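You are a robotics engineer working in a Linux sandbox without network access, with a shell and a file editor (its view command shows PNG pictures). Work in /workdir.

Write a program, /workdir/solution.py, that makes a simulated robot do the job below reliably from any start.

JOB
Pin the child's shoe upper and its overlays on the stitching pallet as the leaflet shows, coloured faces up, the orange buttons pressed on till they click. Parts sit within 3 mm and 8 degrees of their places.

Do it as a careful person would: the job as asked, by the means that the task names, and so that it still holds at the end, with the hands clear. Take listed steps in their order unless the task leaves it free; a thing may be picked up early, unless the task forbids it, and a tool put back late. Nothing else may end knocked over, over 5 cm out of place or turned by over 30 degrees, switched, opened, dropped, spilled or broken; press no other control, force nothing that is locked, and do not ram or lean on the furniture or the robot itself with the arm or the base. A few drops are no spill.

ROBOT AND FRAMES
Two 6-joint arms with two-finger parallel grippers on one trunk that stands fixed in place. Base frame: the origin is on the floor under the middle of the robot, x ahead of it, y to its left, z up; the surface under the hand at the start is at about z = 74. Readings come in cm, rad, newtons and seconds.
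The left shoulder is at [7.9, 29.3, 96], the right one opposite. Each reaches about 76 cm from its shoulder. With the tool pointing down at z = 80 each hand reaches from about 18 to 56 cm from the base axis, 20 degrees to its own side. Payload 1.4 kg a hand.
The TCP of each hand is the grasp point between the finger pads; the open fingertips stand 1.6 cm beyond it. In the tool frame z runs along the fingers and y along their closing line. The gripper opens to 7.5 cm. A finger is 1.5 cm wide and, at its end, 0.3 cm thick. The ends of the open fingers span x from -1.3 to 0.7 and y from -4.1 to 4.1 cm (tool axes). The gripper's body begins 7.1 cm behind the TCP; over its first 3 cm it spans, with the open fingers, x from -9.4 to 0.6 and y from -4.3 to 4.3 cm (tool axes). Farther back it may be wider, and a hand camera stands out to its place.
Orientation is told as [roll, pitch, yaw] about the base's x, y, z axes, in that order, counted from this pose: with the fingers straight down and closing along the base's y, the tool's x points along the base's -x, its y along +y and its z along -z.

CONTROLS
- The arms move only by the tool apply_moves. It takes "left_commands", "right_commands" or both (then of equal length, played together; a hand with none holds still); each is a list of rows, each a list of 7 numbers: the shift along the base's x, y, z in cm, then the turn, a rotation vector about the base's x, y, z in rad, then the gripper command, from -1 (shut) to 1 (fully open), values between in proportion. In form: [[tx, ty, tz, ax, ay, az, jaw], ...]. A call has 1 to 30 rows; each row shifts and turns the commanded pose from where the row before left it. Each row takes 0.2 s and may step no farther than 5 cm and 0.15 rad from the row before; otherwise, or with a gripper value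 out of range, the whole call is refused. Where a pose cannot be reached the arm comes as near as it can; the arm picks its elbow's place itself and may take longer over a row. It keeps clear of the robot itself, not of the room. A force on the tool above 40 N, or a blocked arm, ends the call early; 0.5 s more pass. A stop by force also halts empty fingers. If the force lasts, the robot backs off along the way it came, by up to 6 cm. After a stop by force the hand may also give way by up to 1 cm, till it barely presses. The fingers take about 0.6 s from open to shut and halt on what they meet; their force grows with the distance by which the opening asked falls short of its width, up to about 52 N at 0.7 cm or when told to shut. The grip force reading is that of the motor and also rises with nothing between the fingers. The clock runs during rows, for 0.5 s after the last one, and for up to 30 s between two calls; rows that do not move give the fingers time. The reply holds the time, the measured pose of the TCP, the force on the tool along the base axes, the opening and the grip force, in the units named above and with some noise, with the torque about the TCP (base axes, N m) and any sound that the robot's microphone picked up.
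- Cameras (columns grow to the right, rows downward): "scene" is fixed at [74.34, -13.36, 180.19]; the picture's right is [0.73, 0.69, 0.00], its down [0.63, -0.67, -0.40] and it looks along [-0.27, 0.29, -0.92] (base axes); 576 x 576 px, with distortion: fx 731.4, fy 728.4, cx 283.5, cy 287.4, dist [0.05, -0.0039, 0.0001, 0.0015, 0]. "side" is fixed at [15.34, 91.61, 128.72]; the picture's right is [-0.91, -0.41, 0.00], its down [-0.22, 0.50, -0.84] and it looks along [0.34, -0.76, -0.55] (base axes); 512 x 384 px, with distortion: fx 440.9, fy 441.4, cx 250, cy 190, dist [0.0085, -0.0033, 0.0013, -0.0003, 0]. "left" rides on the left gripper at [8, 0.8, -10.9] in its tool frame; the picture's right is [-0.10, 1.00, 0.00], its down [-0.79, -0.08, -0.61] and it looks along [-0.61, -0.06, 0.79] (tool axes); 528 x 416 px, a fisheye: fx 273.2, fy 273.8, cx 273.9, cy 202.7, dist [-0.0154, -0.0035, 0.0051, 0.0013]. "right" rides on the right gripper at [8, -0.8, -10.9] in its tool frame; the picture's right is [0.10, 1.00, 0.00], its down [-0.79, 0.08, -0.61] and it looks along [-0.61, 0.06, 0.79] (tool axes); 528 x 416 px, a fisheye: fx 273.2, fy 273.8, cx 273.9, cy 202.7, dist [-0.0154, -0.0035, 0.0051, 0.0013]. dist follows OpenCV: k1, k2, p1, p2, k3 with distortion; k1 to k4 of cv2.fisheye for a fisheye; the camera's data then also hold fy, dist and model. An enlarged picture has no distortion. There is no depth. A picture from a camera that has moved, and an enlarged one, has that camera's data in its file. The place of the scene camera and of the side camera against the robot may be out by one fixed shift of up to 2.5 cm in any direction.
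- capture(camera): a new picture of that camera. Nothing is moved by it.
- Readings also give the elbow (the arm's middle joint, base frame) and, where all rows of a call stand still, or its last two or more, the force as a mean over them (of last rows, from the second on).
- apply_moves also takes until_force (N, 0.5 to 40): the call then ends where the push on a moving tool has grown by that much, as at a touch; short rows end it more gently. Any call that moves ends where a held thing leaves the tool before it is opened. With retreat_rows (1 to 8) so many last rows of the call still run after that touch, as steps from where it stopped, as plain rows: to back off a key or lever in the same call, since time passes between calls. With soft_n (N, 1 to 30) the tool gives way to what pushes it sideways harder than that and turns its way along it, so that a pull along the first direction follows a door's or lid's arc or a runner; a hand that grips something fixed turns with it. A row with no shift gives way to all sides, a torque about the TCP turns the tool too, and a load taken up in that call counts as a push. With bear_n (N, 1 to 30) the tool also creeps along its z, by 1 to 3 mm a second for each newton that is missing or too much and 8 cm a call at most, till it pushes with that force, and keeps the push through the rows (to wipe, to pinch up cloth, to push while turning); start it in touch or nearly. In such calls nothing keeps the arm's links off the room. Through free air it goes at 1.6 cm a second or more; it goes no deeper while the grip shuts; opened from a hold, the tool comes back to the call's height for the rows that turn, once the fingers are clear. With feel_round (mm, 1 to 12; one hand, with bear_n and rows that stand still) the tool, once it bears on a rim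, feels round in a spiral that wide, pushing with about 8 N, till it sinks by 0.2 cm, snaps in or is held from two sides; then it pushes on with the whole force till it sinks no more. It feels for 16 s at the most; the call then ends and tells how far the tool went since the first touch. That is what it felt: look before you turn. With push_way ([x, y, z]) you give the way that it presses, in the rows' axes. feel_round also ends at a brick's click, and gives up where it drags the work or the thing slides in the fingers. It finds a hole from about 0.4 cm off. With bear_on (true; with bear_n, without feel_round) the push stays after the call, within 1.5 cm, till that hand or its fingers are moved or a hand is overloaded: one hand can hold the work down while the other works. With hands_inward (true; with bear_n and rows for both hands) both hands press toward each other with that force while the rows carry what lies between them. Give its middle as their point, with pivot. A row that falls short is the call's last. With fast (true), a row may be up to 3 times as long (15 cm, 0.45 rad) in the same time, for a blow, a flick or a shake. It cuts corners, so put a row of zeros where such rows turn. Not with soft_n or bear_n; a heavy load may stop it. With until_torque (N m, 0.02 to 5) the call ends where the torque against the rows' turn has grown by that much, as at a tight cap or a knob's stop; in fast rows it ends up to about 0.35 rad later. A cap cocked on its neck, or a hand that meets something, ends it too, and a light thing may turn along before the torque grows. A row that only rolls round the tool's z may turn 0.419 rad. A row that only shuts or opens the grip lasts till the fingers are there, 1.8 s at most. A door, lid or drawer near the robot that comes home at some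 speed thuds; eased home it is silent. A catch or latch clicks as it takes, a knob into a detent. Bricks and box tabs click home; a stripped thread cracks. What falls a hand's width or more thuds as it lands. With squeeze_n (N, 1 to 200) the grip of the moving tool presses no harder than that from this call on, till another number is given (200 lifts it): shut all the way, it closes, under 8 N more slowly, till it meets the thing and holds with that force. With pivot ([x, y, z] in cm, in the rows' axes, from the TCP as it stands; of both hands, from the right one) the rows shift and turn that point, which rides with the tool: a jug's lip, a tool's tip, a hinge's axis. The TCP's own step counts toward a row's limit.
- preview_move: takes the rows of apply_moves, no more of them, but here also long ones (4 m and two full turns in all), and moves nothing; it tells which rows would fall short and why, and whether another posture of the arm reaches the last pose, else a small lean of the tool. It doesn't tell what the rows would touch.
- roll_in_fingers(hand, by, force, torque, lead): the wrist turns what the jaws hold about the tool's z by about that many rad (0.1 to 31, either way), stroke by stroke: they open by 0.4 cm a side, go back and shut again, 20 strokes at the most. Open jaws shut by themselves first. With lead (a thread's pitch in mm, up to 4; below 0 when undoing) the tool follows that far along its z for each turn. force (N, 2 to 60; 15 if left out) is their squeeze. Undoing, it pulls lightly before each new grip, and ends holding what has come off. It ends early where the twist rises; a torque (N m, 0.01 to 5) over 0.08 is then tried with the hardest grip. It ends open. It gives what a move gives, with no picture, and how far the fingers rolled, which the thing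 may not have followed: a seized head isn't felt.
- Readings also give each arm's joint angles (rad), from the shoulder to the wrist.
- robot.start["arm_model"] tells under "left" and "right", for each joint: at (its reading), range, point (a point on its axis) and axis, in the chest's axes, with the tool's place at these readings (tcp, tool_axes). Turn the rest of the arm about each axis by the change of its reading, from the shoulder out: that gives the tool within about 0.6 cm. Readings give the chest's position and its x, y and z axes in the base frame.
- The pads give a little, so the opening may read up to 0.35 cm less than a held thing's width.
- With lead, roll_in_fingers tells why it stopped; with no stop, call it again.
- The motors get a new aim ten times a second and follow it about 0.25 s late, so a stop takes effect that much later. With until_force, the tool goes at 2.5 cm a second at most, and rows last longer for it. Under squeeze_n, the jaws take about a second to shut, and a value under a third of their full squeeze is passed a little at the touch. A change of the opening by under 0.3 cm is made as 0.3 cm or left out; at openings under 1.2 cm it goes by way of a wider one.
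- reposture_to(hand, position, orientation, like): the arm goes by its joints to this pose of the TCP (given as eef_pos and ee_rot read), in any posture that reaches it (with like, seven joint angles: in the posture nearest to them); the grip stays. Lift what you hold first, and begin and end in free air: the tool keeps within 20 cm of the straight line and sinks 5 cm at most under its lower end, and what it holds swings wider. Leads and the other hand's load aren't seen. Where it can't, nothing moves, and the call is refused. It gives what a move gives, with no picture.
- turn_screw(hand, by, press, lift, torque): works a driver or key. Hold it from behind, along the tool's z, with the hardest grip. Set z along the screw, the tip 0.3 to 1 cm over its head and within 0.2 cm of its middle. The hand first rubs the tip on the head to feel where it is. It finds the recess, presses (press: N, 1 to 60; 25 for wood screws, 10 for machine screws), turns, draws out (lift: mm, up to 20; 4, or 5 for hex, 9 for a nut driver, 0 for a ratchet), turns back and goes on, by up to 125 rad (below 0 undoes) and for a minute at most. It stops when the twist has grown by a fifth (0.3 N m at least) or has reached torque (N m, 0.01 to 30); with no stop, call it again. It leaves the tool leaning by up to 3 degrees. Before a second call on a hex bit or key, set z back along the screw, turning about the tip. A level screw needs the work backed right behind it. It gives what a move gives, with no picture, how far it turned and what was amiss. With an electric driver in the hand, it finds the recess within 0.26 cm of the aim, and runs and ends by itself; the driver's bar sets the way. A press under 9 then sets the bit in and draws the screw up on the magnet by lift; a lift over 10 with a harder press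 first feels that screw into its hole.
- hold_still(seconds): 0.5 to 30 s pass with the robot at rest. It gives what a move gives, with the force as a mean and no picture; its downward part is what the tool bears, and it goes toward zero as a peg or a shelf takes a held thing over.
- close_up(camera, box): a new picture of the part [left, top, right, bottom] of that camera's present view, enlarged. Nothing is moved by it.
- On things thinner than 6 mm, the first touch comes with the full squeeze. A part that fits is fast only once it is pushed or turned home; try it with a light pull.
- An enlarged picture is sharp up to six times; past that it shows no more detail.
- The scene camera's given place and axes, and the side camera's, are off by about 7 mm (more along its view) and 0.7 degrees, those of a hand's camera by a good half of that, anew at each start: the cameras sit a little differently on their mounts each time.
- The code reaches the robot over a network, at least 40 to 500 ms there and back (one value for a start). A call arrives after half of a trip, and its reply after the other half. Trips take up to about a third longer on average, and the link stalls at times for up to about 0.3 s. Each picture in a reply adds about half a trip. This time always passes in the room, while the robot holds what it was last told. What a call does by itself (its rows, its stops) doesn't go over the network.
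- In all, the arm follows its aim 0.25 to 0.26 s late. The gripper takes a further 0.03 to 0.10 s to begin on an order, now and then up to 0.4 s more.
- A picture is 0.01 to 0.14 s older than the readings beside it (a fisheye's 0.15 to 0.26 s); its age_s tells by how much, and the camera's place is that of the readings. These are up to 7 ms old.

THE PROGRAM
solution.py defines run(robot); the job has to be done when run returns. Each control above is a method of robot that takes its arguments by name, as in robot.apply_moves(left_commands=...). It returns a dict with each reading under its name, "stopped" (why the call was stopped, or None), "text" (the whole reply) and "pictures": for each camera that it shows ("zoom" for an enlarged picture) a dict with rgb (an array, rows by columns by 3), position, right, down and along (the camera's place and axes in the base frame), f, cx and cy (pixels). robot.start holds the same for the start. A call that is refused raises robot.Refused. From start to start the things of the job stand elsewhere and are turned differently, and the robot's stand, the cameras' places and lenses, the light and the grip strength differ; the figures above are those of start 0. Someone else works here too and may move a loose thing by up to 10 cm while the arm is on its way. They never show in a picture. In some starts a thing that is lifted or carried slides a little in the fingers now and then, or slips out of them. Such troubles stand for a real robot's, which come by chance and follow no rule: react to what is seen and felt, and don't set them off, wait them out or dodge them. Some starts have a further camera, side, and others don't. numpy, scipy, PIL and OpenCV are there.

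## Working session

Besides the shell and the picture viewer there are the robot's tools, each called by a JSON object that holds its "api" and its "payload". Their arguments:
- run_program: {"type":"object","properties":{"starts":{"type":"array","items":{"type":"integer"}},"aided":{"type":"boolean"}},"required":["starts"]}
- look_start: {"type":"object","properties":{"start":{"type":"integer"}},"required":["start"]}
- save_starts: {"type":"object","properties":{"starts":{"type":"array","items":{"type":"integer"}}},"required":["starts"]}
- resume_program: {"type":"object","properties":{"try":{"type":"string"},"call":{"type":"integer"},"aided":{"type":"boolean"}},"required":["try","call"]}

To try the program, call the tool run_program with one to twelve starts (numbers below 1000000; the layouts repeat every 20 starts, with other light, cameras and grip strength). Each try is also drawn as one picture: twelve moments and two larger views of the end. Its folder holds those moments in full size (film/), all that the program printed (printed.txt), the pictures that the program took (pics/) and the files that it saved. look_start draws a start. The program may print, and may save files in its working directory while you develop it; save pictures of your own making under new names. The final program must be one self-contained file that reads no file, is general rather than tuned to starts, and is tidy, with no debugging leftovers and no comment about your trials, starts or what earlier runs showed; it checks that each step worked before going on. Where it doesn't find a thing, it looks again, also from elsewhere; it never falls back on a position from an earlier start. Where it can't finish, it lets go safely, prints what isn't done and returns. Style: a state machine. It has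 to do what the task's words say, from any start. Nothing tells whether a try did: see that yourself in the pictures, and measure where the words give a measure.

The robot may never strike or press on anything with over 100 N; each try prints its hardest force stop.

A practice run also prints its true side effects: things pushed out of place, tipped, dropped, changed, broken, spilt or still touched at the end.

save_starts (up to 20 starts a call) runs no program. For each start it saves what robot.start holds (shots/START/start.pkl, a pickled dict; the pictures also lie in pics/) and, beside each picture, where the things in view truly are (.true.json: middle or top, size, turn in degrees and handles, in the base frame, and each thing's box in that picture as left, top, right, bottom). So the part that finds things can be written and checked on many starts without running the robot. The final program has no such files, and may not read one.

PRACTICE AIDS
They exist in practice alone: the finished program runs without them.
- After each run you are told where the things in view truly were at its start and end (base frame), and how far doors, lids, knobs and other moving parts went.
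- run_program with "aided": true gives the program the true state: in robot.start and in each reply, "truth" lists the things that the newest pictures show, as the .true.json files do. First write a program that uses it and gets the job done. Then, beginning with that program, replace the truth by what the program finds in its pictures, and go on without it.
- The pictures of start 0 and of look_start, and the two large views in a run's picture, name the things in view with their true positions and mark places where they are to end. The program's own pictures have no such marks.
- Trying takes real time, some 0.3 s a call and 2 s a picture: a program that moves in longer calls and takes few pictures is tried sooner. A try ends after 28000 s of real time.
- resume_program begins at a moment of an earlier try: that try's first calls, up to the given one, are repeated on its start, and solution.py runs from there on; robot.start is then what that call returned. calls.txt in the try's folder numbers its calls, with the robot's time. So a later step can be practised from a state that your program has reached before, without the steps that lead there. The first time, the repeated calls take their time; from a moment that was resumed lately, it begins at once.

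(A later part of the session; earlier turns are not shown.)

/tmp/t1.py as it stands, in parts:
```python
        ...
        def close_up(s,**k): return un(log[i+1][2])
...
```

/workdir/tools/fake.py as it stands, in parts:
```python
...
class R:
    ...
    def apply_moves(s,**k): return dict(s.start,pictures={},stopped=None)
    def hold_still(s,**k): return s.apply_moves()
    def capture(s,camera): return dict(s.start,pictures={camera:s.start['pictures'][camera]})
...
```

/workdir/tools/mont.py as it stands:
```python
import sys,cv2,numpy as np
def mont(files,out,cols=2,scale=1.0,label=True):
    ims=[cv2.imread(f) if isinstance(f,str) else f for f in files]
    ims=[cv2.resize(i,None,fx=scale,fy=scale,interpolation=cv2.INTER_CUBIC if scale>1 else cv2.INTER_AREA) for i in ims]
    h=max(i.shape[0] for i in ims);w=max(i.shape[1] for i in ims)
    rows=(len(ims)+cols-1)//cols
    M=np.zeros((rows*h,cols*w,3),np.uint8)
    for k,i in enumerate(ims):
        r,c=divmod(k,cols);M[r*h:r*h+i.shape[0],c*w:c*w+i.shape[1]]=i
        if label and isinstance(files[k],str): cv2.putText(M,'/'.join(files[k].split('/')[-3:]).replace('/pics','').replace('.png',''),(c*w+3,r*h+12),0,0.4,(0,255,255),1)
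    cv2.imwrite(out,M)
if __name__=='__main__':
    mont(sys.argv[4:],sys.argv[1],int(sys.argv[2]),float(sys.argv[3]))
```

```bash
cd /workdir; p=runs/030_start280/pics; python3 tools/mont.py /tmp/a.png 3 0.8 $p/145_zoom.png $p/149_left.png $p/150_zoom.png $p/154_left.png $p/155_zoom.png $p/158_left.png $p/159_zoom.png $p/171_scene.png $p/174_zoom.png;  p=runs/030_start290/pics; python3 tools/mont.py /tmp/b.png 3 0.8 $p/099_zoom.png $p/103_right.png $p/104_zoom.png $p/108_right.png $p/109_zoom.png $p/114_right.png $p/115_zoom.png $p/128_scene.png $p/130_zoom.png; cat $p/108_right.json $p/114_right.json | tr -d ' \n'
```

```text
{"position":[59.43,-22.89,82.4],"right":[-0.9979,0.0089,-0.065],"down":[-0.0609,0.2457,0.9675],"along":[0.0246,0.9693,-0.2446],"f":273.2,"cx":273.9,"cy":202.7,"fy":273.8,"dist":[-0.0154,-0.0035,0.0051,0.0013],"model":"fisheye","age_s":0.172}{"position":[60.86,-22.5,83.11],"right":[-0.9888,0.0208,-0.1474],"down":[-0.1383,0.2382,0.9613],"along":[0.0551,0.971,-0.2326],"f":273.2,"cx":273.9,"cy":202.7,"fy":273.8,"dist":[-0.0154,-0.0035,0.0051,0.0013],"model":"fisheye","age_s":0.174}
```

View /tmp/a.png

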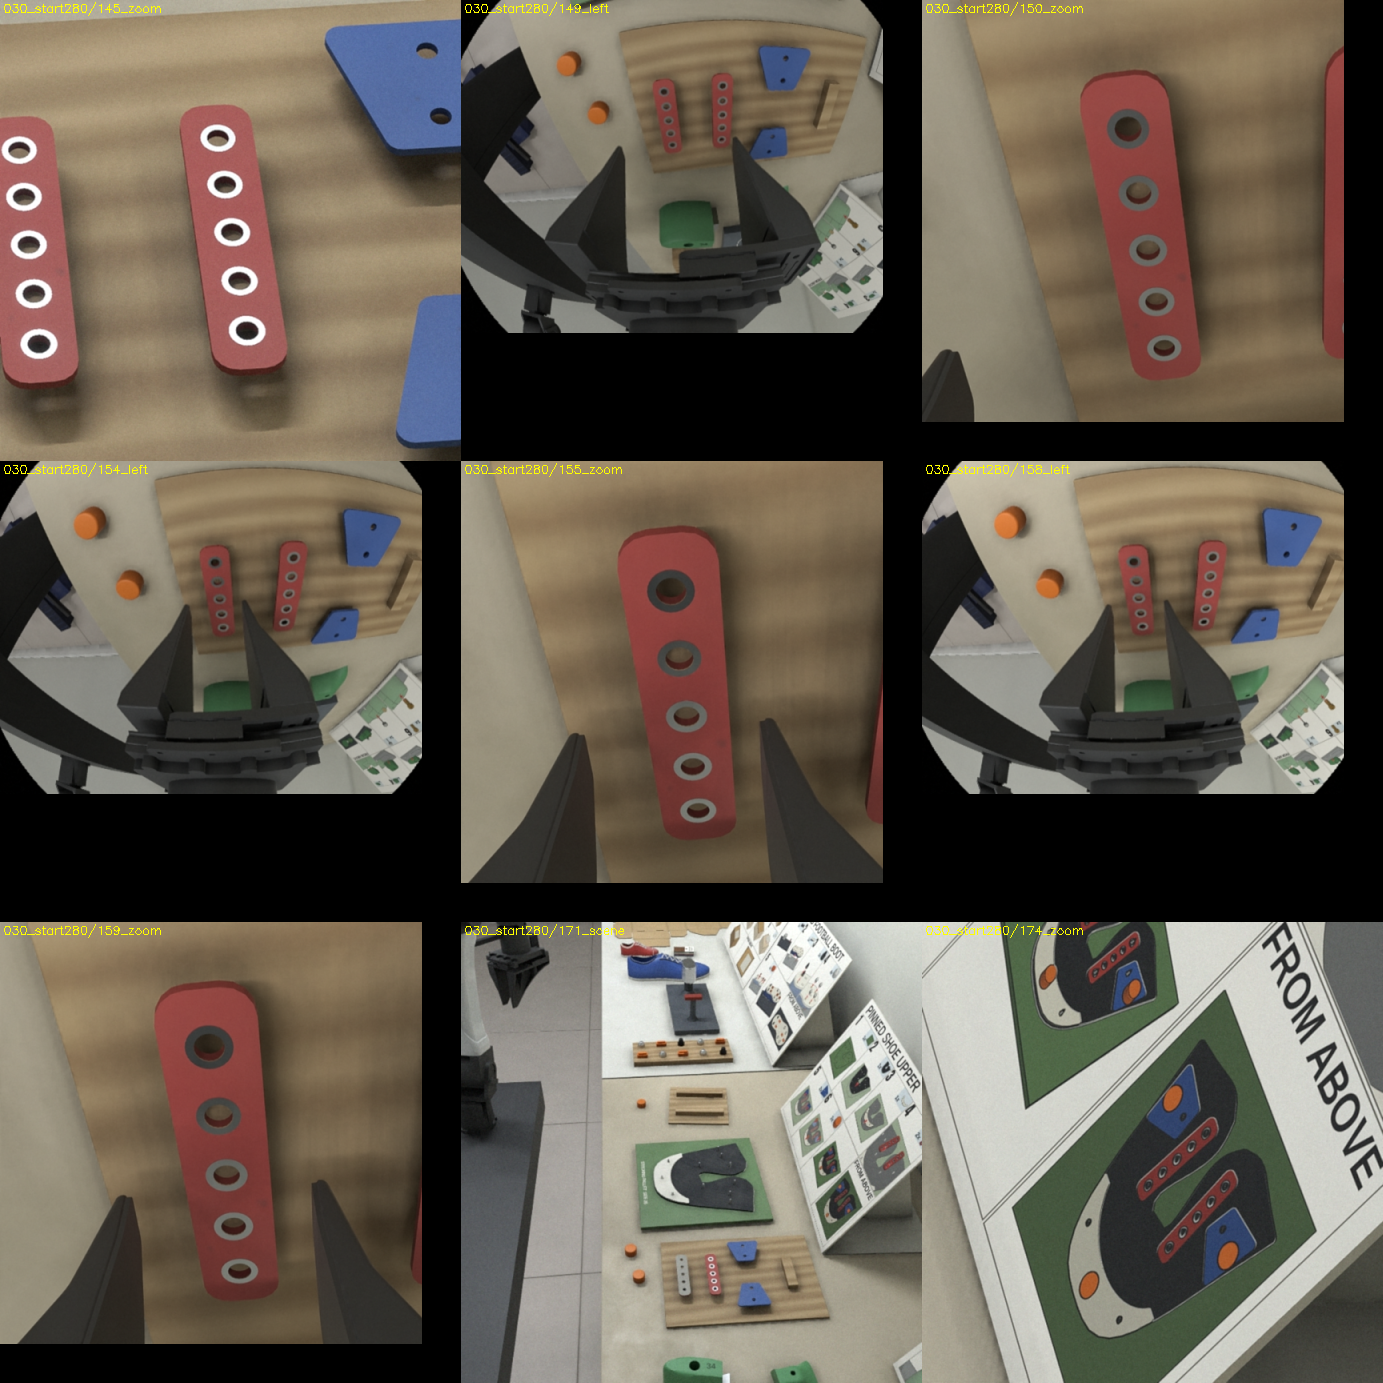

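View /tmp/b.png

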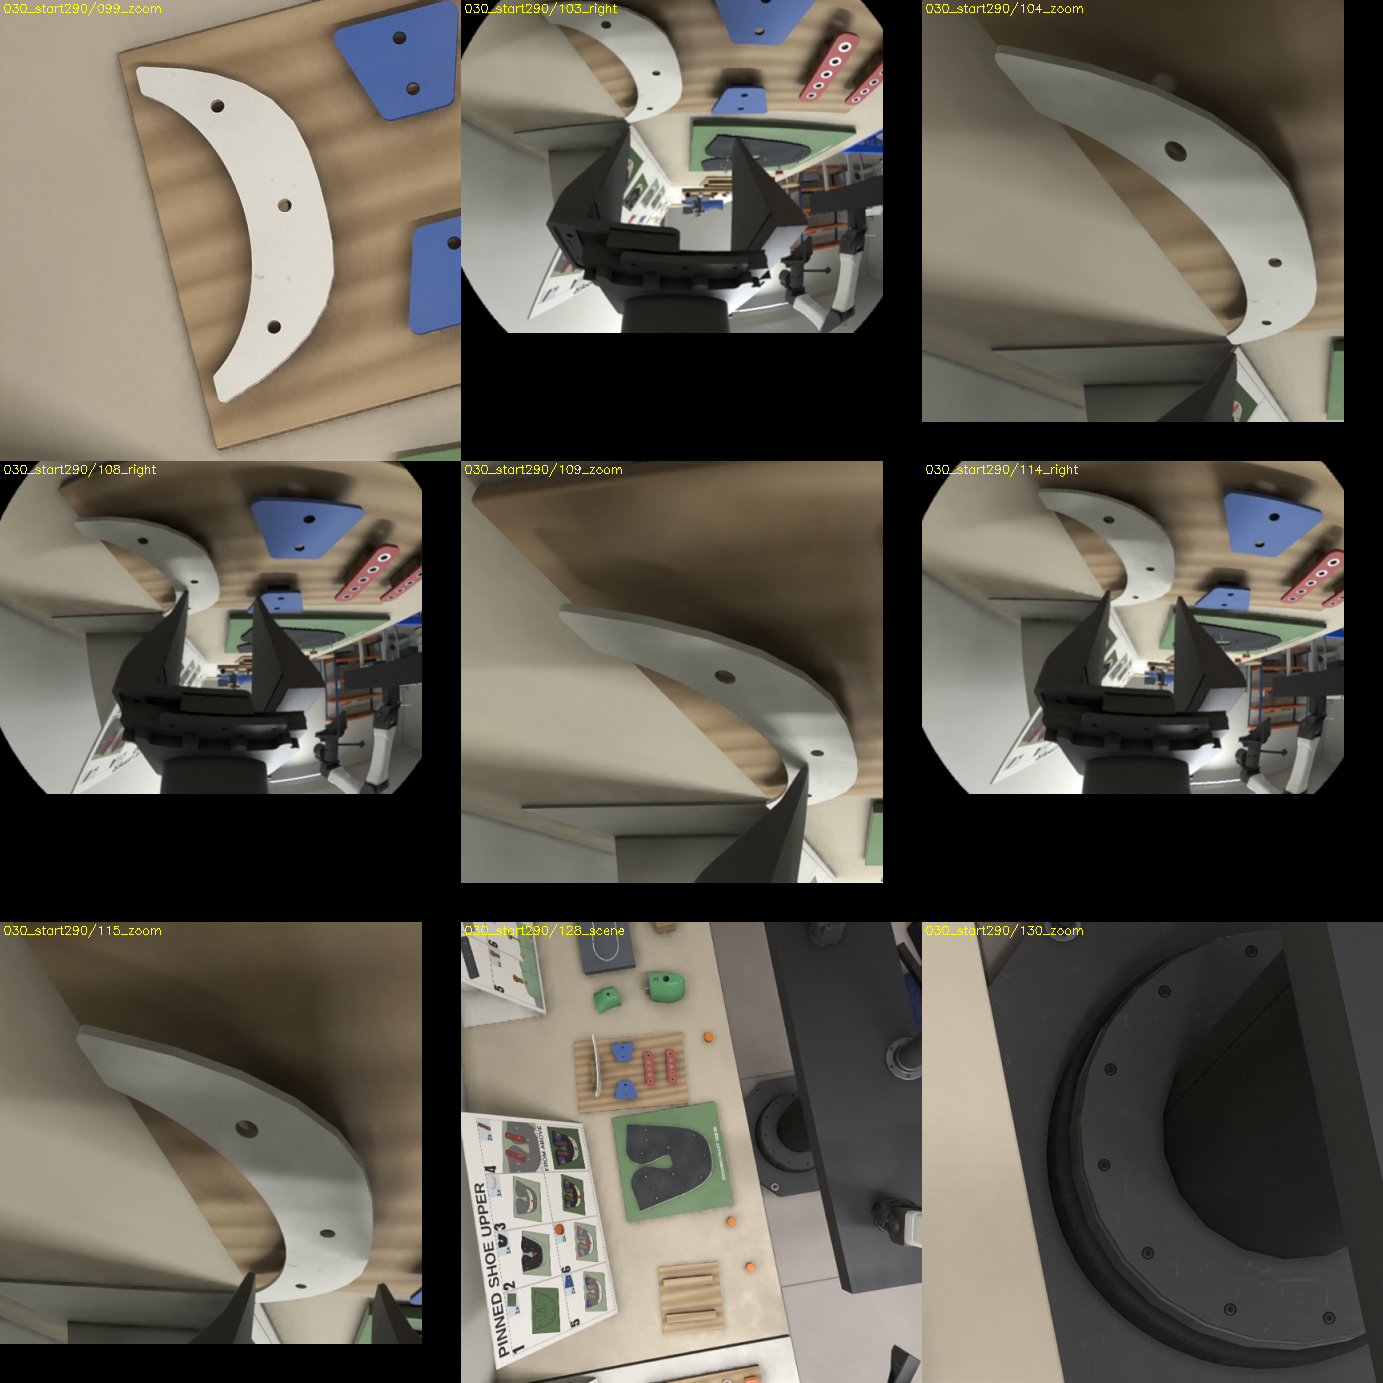

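```bash
cd /workdir; cat > solution.py <<'E'
import numpy as np
def show(tag, r):
    side = SIDE[0]
    print(tag, r.get("t"), {k[len(side)+1:]: r[k] for k in r if k.startswith(side) and k[len(side)+1:] in ("eef_pos","ee_rot","force","finger_gap","finger_force")}, r.get("heard"), r.get("stopped"))
SIDE=["left"]
def run(robot):
    s = robot.start
    SIDE[0] = side = "left" if s["left_eef_pos"][2] < s["right_eef_pos"][2] else "right"
    show("start", s)
    print(s["text"][:600])
    robot.capture(camera=side)
    robot.close_up(camera=side, box=[180, 90, 380, 250])
    robot.capture(camera="scene")
    r = robot.apply_moves(**{side+"_commands": [[0,0,0,0,0,0,-1]]}, squeeze_n=20)
    show("shut", r)
    print(r["text"][:600])
    robot.capture(camera=side)
    robot.close_up(camera=side, box=[180, 90, 380, 250])
E
diff <(sed -n '/def straddle/,/def lift(/p' final_019.py) <(sed -n '/def straddle/,/def lift(/p' final_030.py)
```

```text
4c4,5
<         hand.jaw = min(1.0, 2 * (hold.width + (1.0 if self.deeper > 0 else 1.5)) / OPEN - 1)
---
>         self.tilted_tries += self.askew(self.place)
>         hand.jaw = min(1.0, 2 * (hold.width + (1.0 if self.deeper > 0 or self.bumps else 1.5)) / OPEN - 1)
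18a20,22
>                 if off[2] > 0.75 + spare:
>                     self.bumps.append(hold.landing(self.place[None])[0])
>                     break
24a29,32
>         tilted = self.kind not in (VAMP, BUTTON) and self.askew(self.place)
>         if tilted:
>             hand.open_to(self.hold.width + 0.4)
>             hand.sink((self.hold.tips(hand.tool) - self.hold.tips(self.place @ self.hold.tool))[:, 2].mean())
26a35,37
>         on_edge = hand.gap < self.hold.width - 0.45 or abs(self.held[1, 2]) > 0.45
>         if tilted and on_edge and not self.hold.encloses_pin(self.place, self.pallet):
>             return self.lay_over
```

{"api": "resume_program", "payload": {"try": "030_start280", "call": 139}}

```text
start 280: the program ran to its end; ended at 270 s after 6 calls; force stops 0; side effects: pallet stay1 is still touched; picture: runs/031_start280/film.png
truly, at the start (base frame, cm): stitching pallet middle [46.1, 23.2, 75.2], turned -90.0 degrees; mesh vamp middle [49.4, 48.4, 75.9], turned -96.0 degrees; toe cap middle [58.6, -0.8, 75.7], turned -91.0 degrees; eyestay middle [45.3, -0.6, 75.7], turned -1.0 degrees; side panel middle [51.1, 3.7, 75.7], turned 89.0 degrees; eyestay middle [40.3, -0.5, 75.7], turned -1.0 degrees; side panel middle [50.9, -5.1, 75.7], turned -91.0 degrees; clamp button middle [36.3, 49.6, 74.6], turned 86.0 degrees; clamp button middle [33.6, 0.9, 74.6], turned -170.0 degrees; clamp button middle [32.4, 6.6, 74.6], turned -66.0 degrees; thumb screw middle [38.0, -41.8, 77.3], turned -90.0 degrees; last thimble middle [38.0, -36.2, 77.3], turned -90.0 degrees; parts block middle [38.0, -39.0, 76.1], turned -90.0 degrees; last forepart middle [45.5, -59.2, 76.2], turned -86.0 degrees; last stand middle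 [52.5, -39.0, 75.7], turned -180.0 degrees; cleat middle [37.5, 68.4, 75.7], turned -90.0 degrees
truly, at the end (base frame, cm): stitching pallet middle [46.1, 23.2, 75.2], turned -90.0 degrees; mesh vamp middle [46.6, 23.1, 75.2], turned -90.0 degrees; toe cap middle [40.4, 23.3, 75.5], turned -90.0 degrees; eyestay middle [45.3, -0.6, 75.7], turned -1.0 degrees; side panel middle [51.1, 3.7, 75.7], turned 89.0 degrees; eyestay middle [40.4, -0.5, 75.7], turned -2.0 degrees; side panel middle [50.9, -5.1, 75.7], turned -91.0 degrees; clamp button middle [36.3, 49.6, 74.6], turned 86.0 degrees; clamp button middle [33.6, 0.9, 74.6], turned -170.0 degrees; clamp button middle [32.4, 6.6, 74.6], turned -66.0 degrees; overlay board middle [49.8, -0.7, 74.8], turned -91.0 degrees; last heel middle [40.5, -19.0, 77.0], turned -98.0 degrees; instep block middle [54.3, -19.1, 75.3], turned -84.0 degrees; last thimble middle [38.0, -36.2, 77.3], turned -90.0 degrees; thumb screw middle [38.0, -41.8, 77.3], turned -90.0 degrees; parts block middle [38.0, -39.0, 76.1], turned -90.0 degrees
start 266.1 {'eef_pos': [40.25, -1.04, 77.44], 'ee_rot': [0.007, -0.222, -1.628], 'force': [0.4, 0.9, 1.2], 'finger_gap': 3.48, 'finger_force': 0.0} None None
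t: 266.1
left_eef_pos: [40.25, -1.04, 77.44]
left_ee_rot: [0.007, -0.222, -1.628]
left_force: [0.4, 0.9, 1.2]
left_mean force: [-0.27, 0.02, 0.82]
left_torque: [0.04, 0.04, 0.03]
left_finger_gap: 3.48
left_finger_force: 0.0
left_joint angles: [0.749, 0.892, 0.0, 1.354, 0.749, 1.405, -0.867]
left_elbow: [22.51, 14.68, 112.62]
right_eef_pos: [10.53, -55.98, 96.39]
right_ee_rot: [-0.065, -0.007, -0.817]
right_force: [0.2, 0.3, -0.2]
right_mean force: [0.09, 0.19, 0.02]
right_torque: [0.02, 0.03, -0.02]
right_finger_gap: 7.5
right_finger_force: 0.2
right_joint angles: [-1.288, 0.082, 0.0, 1.805, 1
shut 268.9 {'eef_pos': [40.28, -0.95, 77.24], 'ee_rot': [0.009, -0.22, -1.628], 'force': [1.2, -2.0, 0.3], 'finger_gap': 1.71, 'finger_force': 19.5} None None
t: 268.9
left_eef_pos: [40.28, -0.95, 77.24]
left_ee_rot: [0.009, -0.22, -1.628]
left_force: [1.2, -2.0, 0.3]
left_mean force: [0.92, -0.83, 0.55]
left_torque: [0.04, -0.01, -0.03]
left_finger_gap: 1.71
left_finger_force: 19.5
left_joint angles: [0.747, 0.895, 0.0, 1.356, 0.742, 1.407, -0.867]
left_elbow: [22.6, 14.62, 112.5]
right_eef_pos: [10.53, -55.98, 96.39]
right_ee_rot: [-0.065, -0.007, -0.817]
right_force: [0.6, -0.1, 0.0]
right_mean force: [0.07, 0.01, 0.04]
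right_torque: [0.01, 0.04, 0.01]
right_finger_gap: 7.5
right_finger_force: 0.1
right_joint angles: [-1.288, 0.082, 0.0, 1.805, 1
```

{"api": "resume_program", "payload": {"try": "030_start290", "call": 97}}

```text
start 290: the program ran to its end; ended at 217 s after 6 calls; force stops 0; side effects: pallet toe is still touched; picture: runs/032_start290/film.png
truly, at the start (base frame, cm): stitching pallet middle [45.8, 11.0, 75.2], turned -91.0 degrees; mesh vamp middle [47.3, 40.5, 75.9], turned -95.0 degrees; toe cap middle [61.6, -11.4, 75.7], turned -84.0 degrees; eyestay middle [48.4, -12.7, 75.7], turned 6.0 degrees; side panel middle [53.6, -7.8, 75.7], turned 96.0 degrees; eyestay middle [43.4, -13.2, 75.7], turned 6.0 degrees; side panel middle [54.5, -16.5, 75.7], turned -84.0 degrees; clamp button middle [35.3, 26.5, 74.6], turned 23.0 degrees; clamp button middle [33.1, 36.7, 74.6], turned -45.0 degrees; clamp button middle [32.7, -16.0, 74.6], turned -56.0 degrees; last heel middle [40.5, -29.0, 77.0], turned -98.0 degrees; overlay board middle [52.9, -12.3, 74.8], turned -84.0 degrees; instep block middle [54.3, -29.1, 75.3], turned -84.0 degrees; last thimble middle [38.0, -46.2, 77.3], turned -90.0 degrees; vamp rest middle [46.8, 40.6, 74.8], turned -95.0 degrees; parts block middle [38.0, -49.0, 76.1], turned -90.0 degrees
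truly, at the end (base frame, cm): stitching pallet middle [45.8, 11.0, 75.2], turned -91.0 degrees; mesh vamp middle [46.3, 11.0, 75.2], turned -90.0 degrees; toe cap middle [61.5, -11.5, 75.7], turned -87.0 degrees; eyestay middle [48.3, -12.7, 75.7], turned 6.0 degrees; side panel middle [53.5, -7.8, 75.7], turned 96.0 degrees; eyestay middle [43.3, -13.2, 75.7], turned 6.0 degrees; side panel middle [54.4, -16.5, 75.7], turned -84.0 degrees; clamp button middle [35.3, 26.5, 74.6], turned 23.0 degrees; clamp button middle [33.1, 36.7, 74.6], turned -45.0 degrees; clamp button middle [32.7, -16.0, 74.6], turned -56.0 degrees; overlay board middle [52.7, -12.3, 74.8], turned -84.0 degrees; instep block middle [54.3, -29.1, 75.3], turned -84.0 degrees; last heel middle [40.5, -29.0, 77.0], turned -98.0 degrees; leaflet middle [73.1, 20.4, 87.3], turned -88.0 degrees; cleat middle [37.5, 58.4, 75.7], turned -90.0 degrees; short stud middle [37.5, 63.6, 75.8], turned -90.0 degrees
start 211.9 {'eef_pos': [61.72, -9.2, 78.28], 'ee_rot': [-0.108, -0.679, 1.541], 'force': [-7.4, -1.5, 0.3], 'finger_gap': 4.7, 'finger_force': 0.1} None None
t: 211.9
left_eef_pos: [10.54, 54.32, 97.2]
left_ee_rot: [-0.039, -0.028, 0.855]
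left_force: [0.6, 0.9, 0.8]
left_mean force: [-0.04, -0.14, -0.31]
left_torque: [0.0, 0.01, 0.02]
left_finger_gap: 7.48
left_finger_force: 0.1
left_joint angles: [-1.335, 0.047, 0.0, 1.806, 1.281, 1.525, -0.48]
left_elbow: [6.8, 33.09, 122.41]
right_eef_pos: [61.72, -9.2, 78.28]
right_ee_rot: [-0.108, -0.679, 1.541]
right_force: [-7.4, -1.5, 0.3]
right_mean force: [-7.35, -1.74, 0.09]
right_torque: [0.01, -0.05, 0.01]
right_finger_gap: 4.7
right_finger_force: 0.1
right_joint angles: [0.253, 1.353, 0.0, 0.492, 0.95
shut 215.9 {'eef_pos': [61.72, -9.11, 78.14], 'ee_rot': [-0.103, -0.682, 1.534], 'force': [6.2, 1.2, 1.9], 'finger_gap': 3.08, 'finger_force': 16.3} None None
t: 215.9
left_eef_pos: [10.54, 54.32, 97.2]
left_ee_rot: [-0.039, -0.028, 0.855]
left_force: [0.3, -0.5, 0.3]
left_mean force: [0.03, -0.28, -0.29]
left_torque: [0.0, -0.02, 0.04]
left_finger_gap: 7.48
left_finger_force: 0.1
left_joint angles: [-1.335, 0.047, 0.0, 1.806, 1.281, 1.525, -0.48]
left_elbow: [6.8, 33.09, 122.41]
right_eef_pos: [61.72, -9.11, 78.14]
right_ee_rot: [-0.103, -0.682, 1.534]
right_force: [6.2, 1.2, 1.9]
right_mean force: [-3.04, -0.75, 0.09]
right_torque: [-0.06, 0.02, -0.01]
right_finger_gap: 3.08
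right_finger_force: 16.3
right_joint angles: [0.253, 1.361, 0.0, 0.482, 0
```

```bash
cd /workdir; python3 tools/mont.py /tmp/a.png 4 0.62 $(ls runs/031_start280/pics/*_left.png runs/031_start280/pics/*_zoom.png | sort | tail -4) $(ls runs/032_start290/pics/*_right.png runs/032_start290/pics/*_zoom.png | sort | tail -4)
cat > solution.py <<'E'
def run(robot):
    s = robot.start
    side = "left" if s["left_eef_pos"][2] < s["right_eef_pos"][2] else "right"
    print({k: s[k] for k in s if k.startswith(side) and k[len(side)+1:] in ("eef_pos","ee_rot","force","finger_gap","finger_force")}, s.get("heard"), s.get("stopped"), s["text"][-300:])
    robot.capture(camera=side)
    robot.close_up(camera=side, box=[180, 90, 380, 250])
E
```

```text
(no output)
```

View /tmp/a.png

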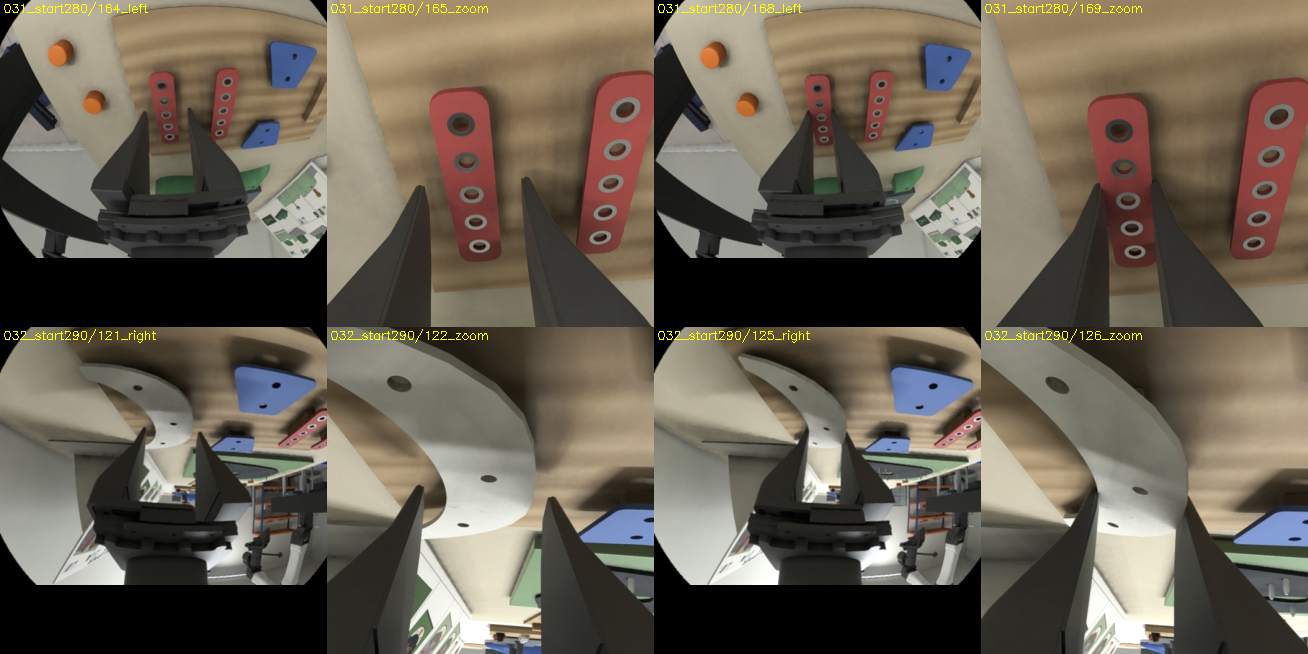

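{"api": "resume_program", "payload": {"try": "030_start280", "call": 140}}

```text
start 280: the program ran to its end; ended at 269 s after 2 calls; force stops 0; side effects: pallet board is still touched; picture: runs/033_start280/film.png
truly, at the start (base frame, cm): stitching pallet middle [46.1, 23.2, 75.2], turned -90.0 degrees; mesh vamp middle [49.4, 48.4, 75.9], turned -96.0 degrees; toe cap middle [58.6, -0.8, 75.7], turned -91.0 degrees; eyestay middle [45.3, -0.6, 75.7], turned -1.0 degrees; side panel middle [51.1, 3.7, 75.7], turned 89.0 degrees; eyestay middle [40.3, -0.5, 75.7], turned -1.0 degrees; side panel middle [50.9, -5.1, 75.7], turned -91.0 degrees; clamp button middle [36.3, 49.6, 74.6], turned 86.0 degrees; clamp button middle [33.6, 0.9, 74.6], turned -170.0 degrees; clamp button middle [32.4, 6.6, 74.6], turned -66.0 degrees; thumb screw middle [38.0, -41.8, 77.3], turned -90.0 degrees; last thimble middle [38.0, -36.2, 77.3], turned -90.0 degrees; parts block middle [38.0, -39.0, 76.1], turned -90.0 degrees; last forepart middle [45.5, -59.2, 76.2], turned -86.0 degrees; last stand middle [52.5, -39.0, 75.7], turned -180.0 degrees; cleat middle [37.5, 68.4, 75.7], turned -90.0 degrees
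truly, at the end (base frame, cm): stitching pallet middle [46.1, 23.2, 75.2], turned -90.0 degrees; mesh vamp middle [46.6, 23.1, 75.2], turned -90.0 degrees; toe cap middle [40.4, 23.3, 75.5], turned -90.0 degrees; eyestay middle [45.4, -0.6, 75.7], turned -1.0 degrees; side panel middle [51.1, 3.7, 75.7], turned 89.0 degrees; eyestay middle [40.5, -0.3, 76.5], turned 176.0 degrees; side panel middle [51.0, -5.1, 75.7], turned -91.0 degrees; clamp button middle [36.3, 49.6, 74.6], turned 86.0 degrees; clamp button middle [33.6, 0.9, 74.6], turned -170.0 degrees; clamp button middle [32.4, 6.6, 74.6], turned -66.0 degrees; overlay board middle [49.9, -0.6, 74.8], turned -91.0 degrees; last heel middle [40.5, -19.0, 77.0], turned -98.0 degrees; instep block middle [54.3, -19.1, 75.3], turned -84.0 degrees; last thimble middle [38.0, -36.2, 77.3], turned -90.0 degrees; thumb screw middle [38.0, -41.8, 77.3], turned -90.0 degrees; parts block middle [38.0, -39.0, 76.1], turned -90.0 degrees
{'left_eef_pos': [40.17, -0.98, 76.98], 'left_ee_rot': [0.004, -0.217, -1.628], 'left_force': [-5.4, 6.1, 0.8], 'left_finger_gap': 1.31, 'left_finger_force': 15.0} None None _gap: 7.5
right_finger_force: 0.2
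right_joint angles: [-1.288, 0.082, 0.0, 1.805, 1.22, 1.625, -0.471]
right_elbow: [7.19, -34.0, 122.31]
left joints allow a turn about the tool's z of: [1.047, -2.967]
chest position: [0.01, 0.0, 95.99]
chest axes: [[1.0, 0.0, 0.0], [0.0, 1.0, 0.0], [0.0, 0.0, 1.0]]
```

{"api": "resume_program", "payload": {"try": "030_start290", "call": 98}}

```text
start 290: the program ran to its end; ended at 219 s after 2 calls; force stops 0; side effects: pallet board is still touched; pallet toe is still touched; picture: runs/034_start290/film.png
truly, at the start (base frame, cm): stitching pallet middle [45.8, 11.0, 75.2], turned -91.0 degrees; mesh vamp middle [47.3, 40.5, 75.9], turned -95.0 degrees; toe cap middle [61.6, -11.4, 75.7], turned -84.0 degrees; eyestay middle [48.4, -12.7, 75.7], turned 6.0 degrees; side panel middle [53.6, -7.8, 75.7], turned 96.0 degrees; eyestay middle [43.4, -13.2, 75.7], turned 6.0 degrees; side panel middle [54.5, -16.5, 75.7], turned -84.0 degrees; clamp button middle [35.3, 26.5, 74.6], turned 23.0 degrees; clamp button middle [33.1, 36.7, 74.6], turned -45.0 degrees; clamp button middle [32.7, -16.0, 74.6], turned -56.0 degrees; last heel middle [40.5, -29.0, 77.0], turned -98.0 degrees; overlay board middle [52.9, -12.3, 74.8], turned -84.0 degrees; instep block middle [54.3, -29.1, 75.3], turned -84.0 degrees; last thimble middle [38.0, -46.2, 77.3], turned -90.0 degrees; vamp rest middle [46.8, 40.6, 74.8], turned -95.0 degrees; parts block middle [38.0, -49.0, 76.1], turned -90.0 degrees
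truly, at the end (base frame, cm): stitching pallet middle [45.8, 11.0, 75.2], turned -91.0 degrees; mesh vamp middle [46.3, 11.0, 75.2], turned -90.0 degrees; toe cap middle [58.9, -11.6, 77.5], turned -95.0 degrees; eyestay middle [47.3, -10.7, 75.7], turned -5.0 degrees; side panel middle [53.3, -6.7, 75.7], turned 85.0 degrees; eyestay middle [42.3, -10.3, 75.7], turned -5.0 degrees; side panel middle [52.6, -15.5, 75.7], turned -95.0 degrees; clamp button middle [35.3, 26.5, 74.6], turned 23.0 degrees; clamp button middle [33.1, 36.7, 74.6], turned -45.0 degrees; clamp button middle [32.7, -16.0, 74.6], turned -56.0 degrees; overlay board middle [51.8, -11.0, 74.8], turned -95.0 degrees; instep block middle [54.3, -29.1, 75.3], turned -84.0 degrees; last heel middle [40.5, -29.0, 77.0], turned -98.0 degrees; leaflet middle [73.1, 20.4, 87.3], turned -88.0 degrees; cleat middle [37.5, 58.4, 75.7], turned -90.0 degrees; short stud middle [37.5, 63.6, 75.8], turned -90.0 degrees
{'right_eef_pos': [61.31, -9.19, 77.64], 'right_ee_rot': [-0.084, -0.677, 1.527], 'right_force': [-14.5, -2.9, 0.1], 'right_finger_gap': 1.76, 'right_finger_force': 15.7} None None p: 1.76
right_finger_force: 15.7
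right_joint angles: [0.253, 1.358, 0.0, 0.503, 0.953, 0.962, -1.14]
right_elbow: [32.9, -23.01, 101.59]
right joints allow a turn about the tool's z of: [0.0, -0.873]
chest position: [-0.02, 0.01, 96.01]
chest axes: [[1.0, 0.0, 0.0], [0.0, 1.0, 0.0], [0.0, 0.0, 1.0]]
```

```bash
cd /workdir; python3 tools/mont.py /tmp/a.png 4 0.62 $(ls runs/033_start280/pics/*_left.png runs/033_start280/pics/*_zoom.png | sort | tail -2) $(ls runs/034_start290/pics/*_right.png runs/034_start290/pics/*_zoom.png | sort | tail -2)
cat > solution.py <<'E'
def run(robot):
    s = robot.start
    side = "left" if s["left_eef_pos"][2] < s["right_eef_pos"][2] else "right"
    g0 = s[side+"_finger_gap"]
    def mv(gap, rows=1, **k):
        r = robot.apply_moves(**{side+"_commands": [[0,0,0,0,0,0,2*gap/7.5-1]]*rows}, **k)
        print("ask %.2f"%gap, r["t"], [r[side+"_"+n] for n in ("eef_pos","force","finger_gap","finger_force")], r.get("heard"), r["stopped"])
        return r[side+"_finger_gap"]
    for i in range(6):
        g = mv(0, squeeze_n=20)
        if g < g0 - 1.5 - 0.45: break
        mv(g0)
    robot.capture(camera=side)
E
```

```text
(no output)
```

View /tmp/a.png

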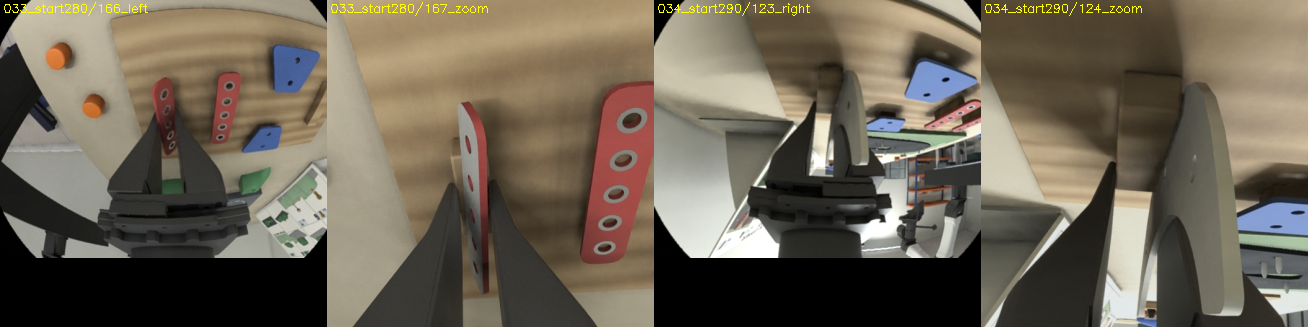

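{"api": "resume_program", "payload": {"try": "030_start280", "call": 139}}

```text
start 280: the program ran to its end; ended at 268 s after 2 calls; force stops 0; side effects: pallet board is still touched; pallet stay1 is still touched; picture: runs/035_start280/film.png
truly, at the start (base frame, cm): stitching pallet middle [46.1, 23.2, 75.2], turned -90.0 degrees; mesh vamp middle [49.4, 48.4, 75.9], turned -96.0 degrees; toe cap middle [58.6, -0.8, 75.7], turned -91.0 degrees; eyestay middle [45.3, -0.6, 75.7], turned -1.0 degrees; side panel middle [51.1, 3.7, 75.7], turned 89.0 degrees; eyestay middle [40.3, -0.5, 75.7], turned -1.0 degrees; side panel middle [50.9, -5.1, 75.7], turned -91.0 degrees; clamp button middle [36.3, 49.6, 74.6], turned 86.0 degrees; clamp button middle [33.6, 0.9, 74.6], turned -170.0 degrees; clamp button middle [32.4, 6.6, 74.6], turned -66.0 degrees; thumb screw middle [38.0, -41.8, 77.3], turned -90.0 degrees; last thimble middle [38.0, -36.2, 77.3], turned -90.0 degrees; parts block middle [38.0, -39.0, 76.1], turned -90.0 degrees; last forepart middle [45.5, -59.2, 76.2], turned -86.0 degrees; last stand middle [52.5, -39.0, 75.7], turned -180.0 degrees; cleat middle [37.5, 68.4, 75.7], turned -90.0 degrees
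truly, at the end (base frame, cm): stitching pallet middle [46.1, 23.2, 75.2], turned -90.0 degrees; mesh vamp middle [46.6, 23.1, 75.2], turned -90.0 degrees; toe cap middle [40.4, 23.3, 75.5], turned -90.0 degrees; eyestay middle [45.4, -0.6, 75.7], turned -1.0 degrees; side panel middle [51.1, 3.7, 75.7], turned 89.0 degrees; eyestay middle [40.5, -0.4, 76.5], turned 176.0 degrees; side panel middle [51.0, -5.1, 75.7], turned -91.0 degrees; clamp button middle [36.3, 49.6, 74.6], turned 86.0 degrees; clamp button middle [33.6, 0.9, 74.6], turned -170.0 degrees; clamp button middle [32.4, 6.6, 74.6], turned -66.0 degrees; overlay board middle [49.9, -0.7, 74.8], turned -91.0 degrees; last heel middle [40.5, -19.0, 77.0], turned -98.0 degrees; instep block middle [54.3, -19.1, 75.3], turned -84.0 degrees; last thimble middle [38.0, -36.2, 77.3], turned -90.0 degrees; thumb screw middle [38.0, -41.8, 77.3], turned -90.0 degrees; parts block middle [38.0, -39.0, 76.1], turned -90.0 degrees
ask 0.00 268.0 [[40.13, -0.98, 76.99], [-6.2, 5.5, 0.2], 1.31, 15.0] None None
```

{"api": "resume_program", "payload": {"try": "030_start290", "call": 97}}

```text
start 290: the program ran to its end; ended at 219 s after 2 calls; force stops 0; side effects: pallet board is still touched; pallet toe is still touched; picture: runs/036_start290/film.png
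truly, at the start (base frame, cm): stitching pallet middle [45.8, 11.0, 75.2], turned -91.0 degrees; mesh vamp middle [47.3, 40.5, 75.9], turned -95.0 degrees; toe cap middle [61.6, -11.4, 75.7], turned -84.0 degrees; eyestay middle [48.4, -12.7, 75.7], turned 6.0 degrees; side panel middle [53.6, -7.8, 75.7], turned 96.0 degrees; eyestay middle [43.4, -13.2, 75.7], turned 6.0 degrees; side panel middle [54.5, -16.5, 75.7], turned -84.0 degrees; clamp button middle [35.3, 26.5, 74.6], turned 23.0 degrees; clamp button middle [33.1, 36.7, 74.6], turned -45.0 degrees; clamp button middle [32.7, -16.0, 74.6], turned -56.0 degrees; last heel middle [40.5, -29.0, 77.0], turned -98.0 degrees; overlay board middle [52.9, -12.3, 74.8], turned -84.0 degrees; instep block middle [54.3, -29.1, 75.3], turned -84.0 degrees; last thimble middle [38.0, -46.2, 77.3], turned -90.0 degrees; vamp rest middle [46.8, 40.6, 74.8], turned -95.0 degrees; parts block middle [38.0, -49.0, 76.1], turned -90.0 degrees
truly, at the end (base frame, cm): stitching pallet middle [45.8, 11.0, 75.2], turned -91.0 degrees; mesh vamp middle [46.3, 11.0, 75.2], turned -90.0 degrees; toe cap middle [58.9, -11.6, 77.5], turned -95.0 degrees; eyestay middle [47.3, -10.7, 75.7], turned -5.0 degrees; side panel middle [53.3, -6.7, 75.7], turned 85.0 degrees; eyestay middle [42.3, -10.3, 75.7], turned -5.0 degrees; side panel middle [52.6, -15.5, 75.7], turned -95.0 degrees; clamp button middle [35.3, 26.5, 74.6], turned 23.0 degrees; clamp button middle [33.1, 36.7, 74.6], turned -45.0 degrees; clamp button middle [32.7, -16.0, 74.6], turned -56.0 degrees; overlay board middle [51.8, -11.0, 74.8], turned -95.0 degrees; instep block middle [54.3, -29.1, 75.3], turned -84.0 degrees; last heel middle [40.5, -29.0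, 77.0], turned -98.0 degrees; leaflet middle [73.1, 20.4, 87.3], turned -88.0 degrees; cleat middle [37.5, 58.4, 75.7], turned -90.0 degrees; short stud middle [37.5, 63.6, 75.8], turned -90.0 degrees
ask 0.00 217.8 [[61.31, -9.21, 77.62], [-13.5, -2.9, -0.2], 1.76, 16.2] None None
```

```bash
cd /workdir; cat > /tmp/head.py <<'E'
def run(robot):
    s = robot.start
    side = "left" if s["left_eef_pos"][2] < s["right_eef_pos"][2] else "right"
    g0 = s[side+"_finger_gap"]; w = 1.9 if side == "left" else 3.2
    def show(tag, r):
        print(tag, r["t"], [r[side+"_"+n] for n in ("eef_pos","force","finger_gap","finger_force")], r.get("heard") or "", r["stopped"] or "")
        return r[side+"_finger_gap"]
    def mv(gap, rows=1, dz=0, **k):
        return show("ask %.2f %s"%(gap,k), robot.apply_moves(**{side+"_commands": [[0,0,dz,0,0,0,2*gap/7.5-1]]*rows}, **k))
    def hs(t=0.5):
        return show("hold", robot.hold_still(seconds=t))
    def pic():
        robot.close_up(camera=side, box=[200, 100, 360, 230])
    show("start", s)
E
cat /tmp/head.py - > solution.py <<'E'
    for g in (w+0.75, w+0.4, w+0.05, w-0.3, w-0.65):
        mv(g, squeeze_n=20); pic()
    mv(0); pic()
E
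```

```text
(no output)
```

{"api": "resume_program", "payload": {"try": "030_start280", "call": 139}}

```text
start 280: the program ran to its end; ended at 275 s after 12 calls; force stops 0; side effects: pallet stay1 is still touched; picture: runs/037_start280/film.png
truly, at the start (base frame, cm): stitching pallet middle [46.1, 23.2, 75.2], turned -90.0 degrees; mesh vamp middle [49.4, 48.4, 75.9], turned -96.0 degrees; toe cap middle [58.6, -0.8, 75.7], turned -91.0 degrees; eyestay middle [45.3, -0.6, 75.7], turned -1.0 degrees; side panel middle [51.1, 3.7, 75.7], turned 89.0 degrees; eyestay middle [40.3, -0.5, 75.7], turned -1.0 degrees; side panel middle [50.9, -5.1, 75.7], turned -91.0 degrees; clamp button middle [36.3, 49.6, 74.6], turned 86.0 degrees; clamp button middle [33.6, 0.9, 74.6], turned -170.0 degrees; clamp button middle [32.4, 6.6, 74.6], turned -66.0 degrees; thumb screw middle [38.0, -41.8, 77.3], turned -90.0 degrees; last thimble middle [38.0, -36.2, 77.3], turned -90.0 degrees; parts block middle [38.0, -39.0, 76.1], turned -90.0 degrees; last forepart middle [45.5, -59.2, 76.2], turned -86.0 degrees; last stand middle [52.5, -39.0, 75.7], turned -180.0 degrees; cleat middle [37.5, 68.4, 75.7], turned -90.0 degrees
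truly, at the end (base frame, cm): stitching pallet middle [46.1, 23.2, 75.2], turned -90.0 degrees; mesh vamp middle [46.6, 23.1, 75.2], turned -90.0 degrees; toe cap middle [40.4, 23.3, 75.5], turned -90.0 degrees; eyestay middle [45.3, -0.6, 75.7], turned -1.0 degrees; side panel middle [51.1, 3.7, 75.7], turned 89.0 degrees; eyestay middle [40.4, -0.5, 75.8], turned -2.0 degrees; side panel middle [50.9, -5.1, 75.7], turned -91.0 degrees; clamp button middle [36.3, 49.6, 74.6], turned 86.0 degrees; clamp button middle [33.6, 0.9, 74.6], turned -170.0 degrees; clamp button middle [32.4, 6.6, 74.6], turned -66.0 degrees; overlay board middle [49.8, -0.7, 74.8], turned -91.0 degrees; last heel middle [40.5, -19.0, 77.0], turned -98.0 degrees; instep block middle [54.3, -19.1, 75.3], turned -84.0 degrees; last thimble middle [38.0, -36.2, 77.3], turned -90.0 degrees; thumb screw middle [38.0, -41.8, 77.3], turned -90.0 degrees; parts block middle [38.0, -39.0, 76.1], turned -90.0 degrees
start 266.1 [[40.25, -1.04, 77.44], [0.4, 0.9, 1.2], 3.48, 0.0]  
ask 2.65 {'squeeze_n': 20} 267.2 [[40.28, -1.05, 77.39], [0.0, -0.3, 0.6], 2.68, 0.0]  
ask 2.30 {'squeeze_n': 20} 268.9 [[40.26, -1.02, 77.29], [-0.6, -0.1, 0.3], 2.28, 0.0]  
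ask 1.95 {'squeeze_n': 20} 270.3 [[40.25, -1.0, 77.24], [-0.7, -0.9, 0.8], 1.98, 0.1]  
ask 1.60 {'squeeze_n': 20} 272.0 [[40.27, -1.01, 77.21], [0.6, -1.5, 1.2], 1.75, 8.9]  
ask 1.25 {'squeeze_n': 20} 273.4 [[40.27, -1.0, 77.21], [0.2, -1.8, -0.4], 1.73, 18.9]  
ask 0.00 {} 274.6 [[40.27, -1.0, 77.22], [1.3, -0.5, 0.8], 1.73, 19.4]
```

{"api": "resume_program", "payload": {"try": "030_start290", "call": 97}}

```text
start 290: the program ran to its end; ended at 223 s after 12 calls; force stops 0; side effects: pallet toe is still touched; picture: runs/038_start290/film.png
truly, at the start (base frame, cm): stitching pallet middle [45.8, 11.0, 75.2], turned -91.0 degrees; mesh vamp middle [47.3, 40.5, 75.9], turned -95.0 degrees; toe cap middle [61.6, -11.4, 75.7], turned -84.0 degrees; eyestay middle [48.4, -12.7, 75.7], turned 6.0 degrees; side panel middle [53.6, -7.8, 75.7], turned 96.0 degrees; eyestay middle [43.4, -13.2, 75.7], turned 6.0 degrees; side panel middle [54.5, -16.5, 75.7], turned -84.0 degrees; clamp button middle [35.3, 26.5, 74.6], turned 23.0 degrees; clamp button middle [33.1, 36.7, 74.6], turned -45.0 degrees; clamp button middle [32.7, -16.0, 74.6], turned -56.0 degrees; last heel middle [40.5, -29.0, 77.0], turned -98.0 degrees; overlay board middle [52.9, -12.3, 74.8], turned -84.0 degrees; instep block middle [54.3, -29.1, 75.3], turned -84.0 degrees; last thimble middle [38.0, -46.2, 77.3], turned -90.0 degrees; vamp rest middle [46.8, 40.6, 74.8], turned -95.0 degrees; parts block middle [38.0, -49.0, 76.1], turned -90.0 degrees
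truly, at the end (base frame, cm): stitching pallet middle [45.8, 11.0, 75.2], turned -91.0 degrees; mesh vamp middle [46.3, 11.0, 75.2], turned -90.0 degrees; toe cap middle [60.8, -11.6, 76.2], turned -86.0 degrees; eyestay middle [47.9, -12.8, 75.7], turned 6.0 degrees; side panel middle [53.1, -7.8, 75.7], turned 96.0 degrees; eyestay middle [42.9, -13.3, 75.7], turned 6.0 degrees; side panel middle [54.0, -16.6, 75.7], turned -84.0 degrees; clamp button middle [35.3, 26.5, 74.6], turned 23.0 degrees; clamp button middle [33.1, 36.7, 74.6], turned -45.0 degrees; clamp button middle [32.7, -16.0, 74.6], turned -56.0 degrees; overlay board middle [52.3, -12.3, 74.8], turned -84.0 degrees; instep block middle [54.3, -29.1, 75.3], turned -84.0 degrees; last heel middle [40.5, -29.0, 77.0], turned -98.0 degrees; cleat middle [37.5, 58.4, 75.7], turned -90.0 degrees; leaflet middle [73.1, 20.4, 87.3], turned -88.0 degrees; short stud middle [37.5, 63.6, 75.8], turned -90.0 degrees
start 211.9 [[61.72, -9.2, 78.28], [-7.4, -1.5, 0.3], 4.7, 0.1]  
ask 3.95 {'squeeze_n': 20} 213.8 [[61.46, -9.25, 77.59], [6.5, 1.1, -0.8], 3.84, 0.0]  
ask 3.60 {'squeeze_n': 20} 216.0 [[61.56, -9.25, 77.84], [-4.6, 0.1, 0.0], 3.56, 0.0]  
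ask 3.25 {'squeeze_n': 20} 217.7 [[60.93, -9.33, 77.32], [-24.8, -5.0, 1.1], 3.24, 0.4]  
ask 2.90 {'squeeze_n': 20} 219.5 [[61.11, -9.27, 77.39], [0.3, 0.2, -0.3], 3.1, 16.7]  
ask 2.55 {'squeeze_n': 20} 221.1 [[61.1, -9.28, 77.37], [-0.6, 0.4, 0.4], 3.1, 16.8]  
ask 0.00 {} 222.8 [[61.1, -9.27, 77.37], [-0.3, -0.1, -0.3], 3.1, 17.0]
```

```bash
cd /workdir; python3 tools/mont.py /tmp/a.png 6 0.42 $(ls runs/037_start280/pics/*_zoom.png | sort | tail -6) $(ls runs/038_start290/pics/*_zoom.png | sort | tail -6)
```

```text
(no output)
```

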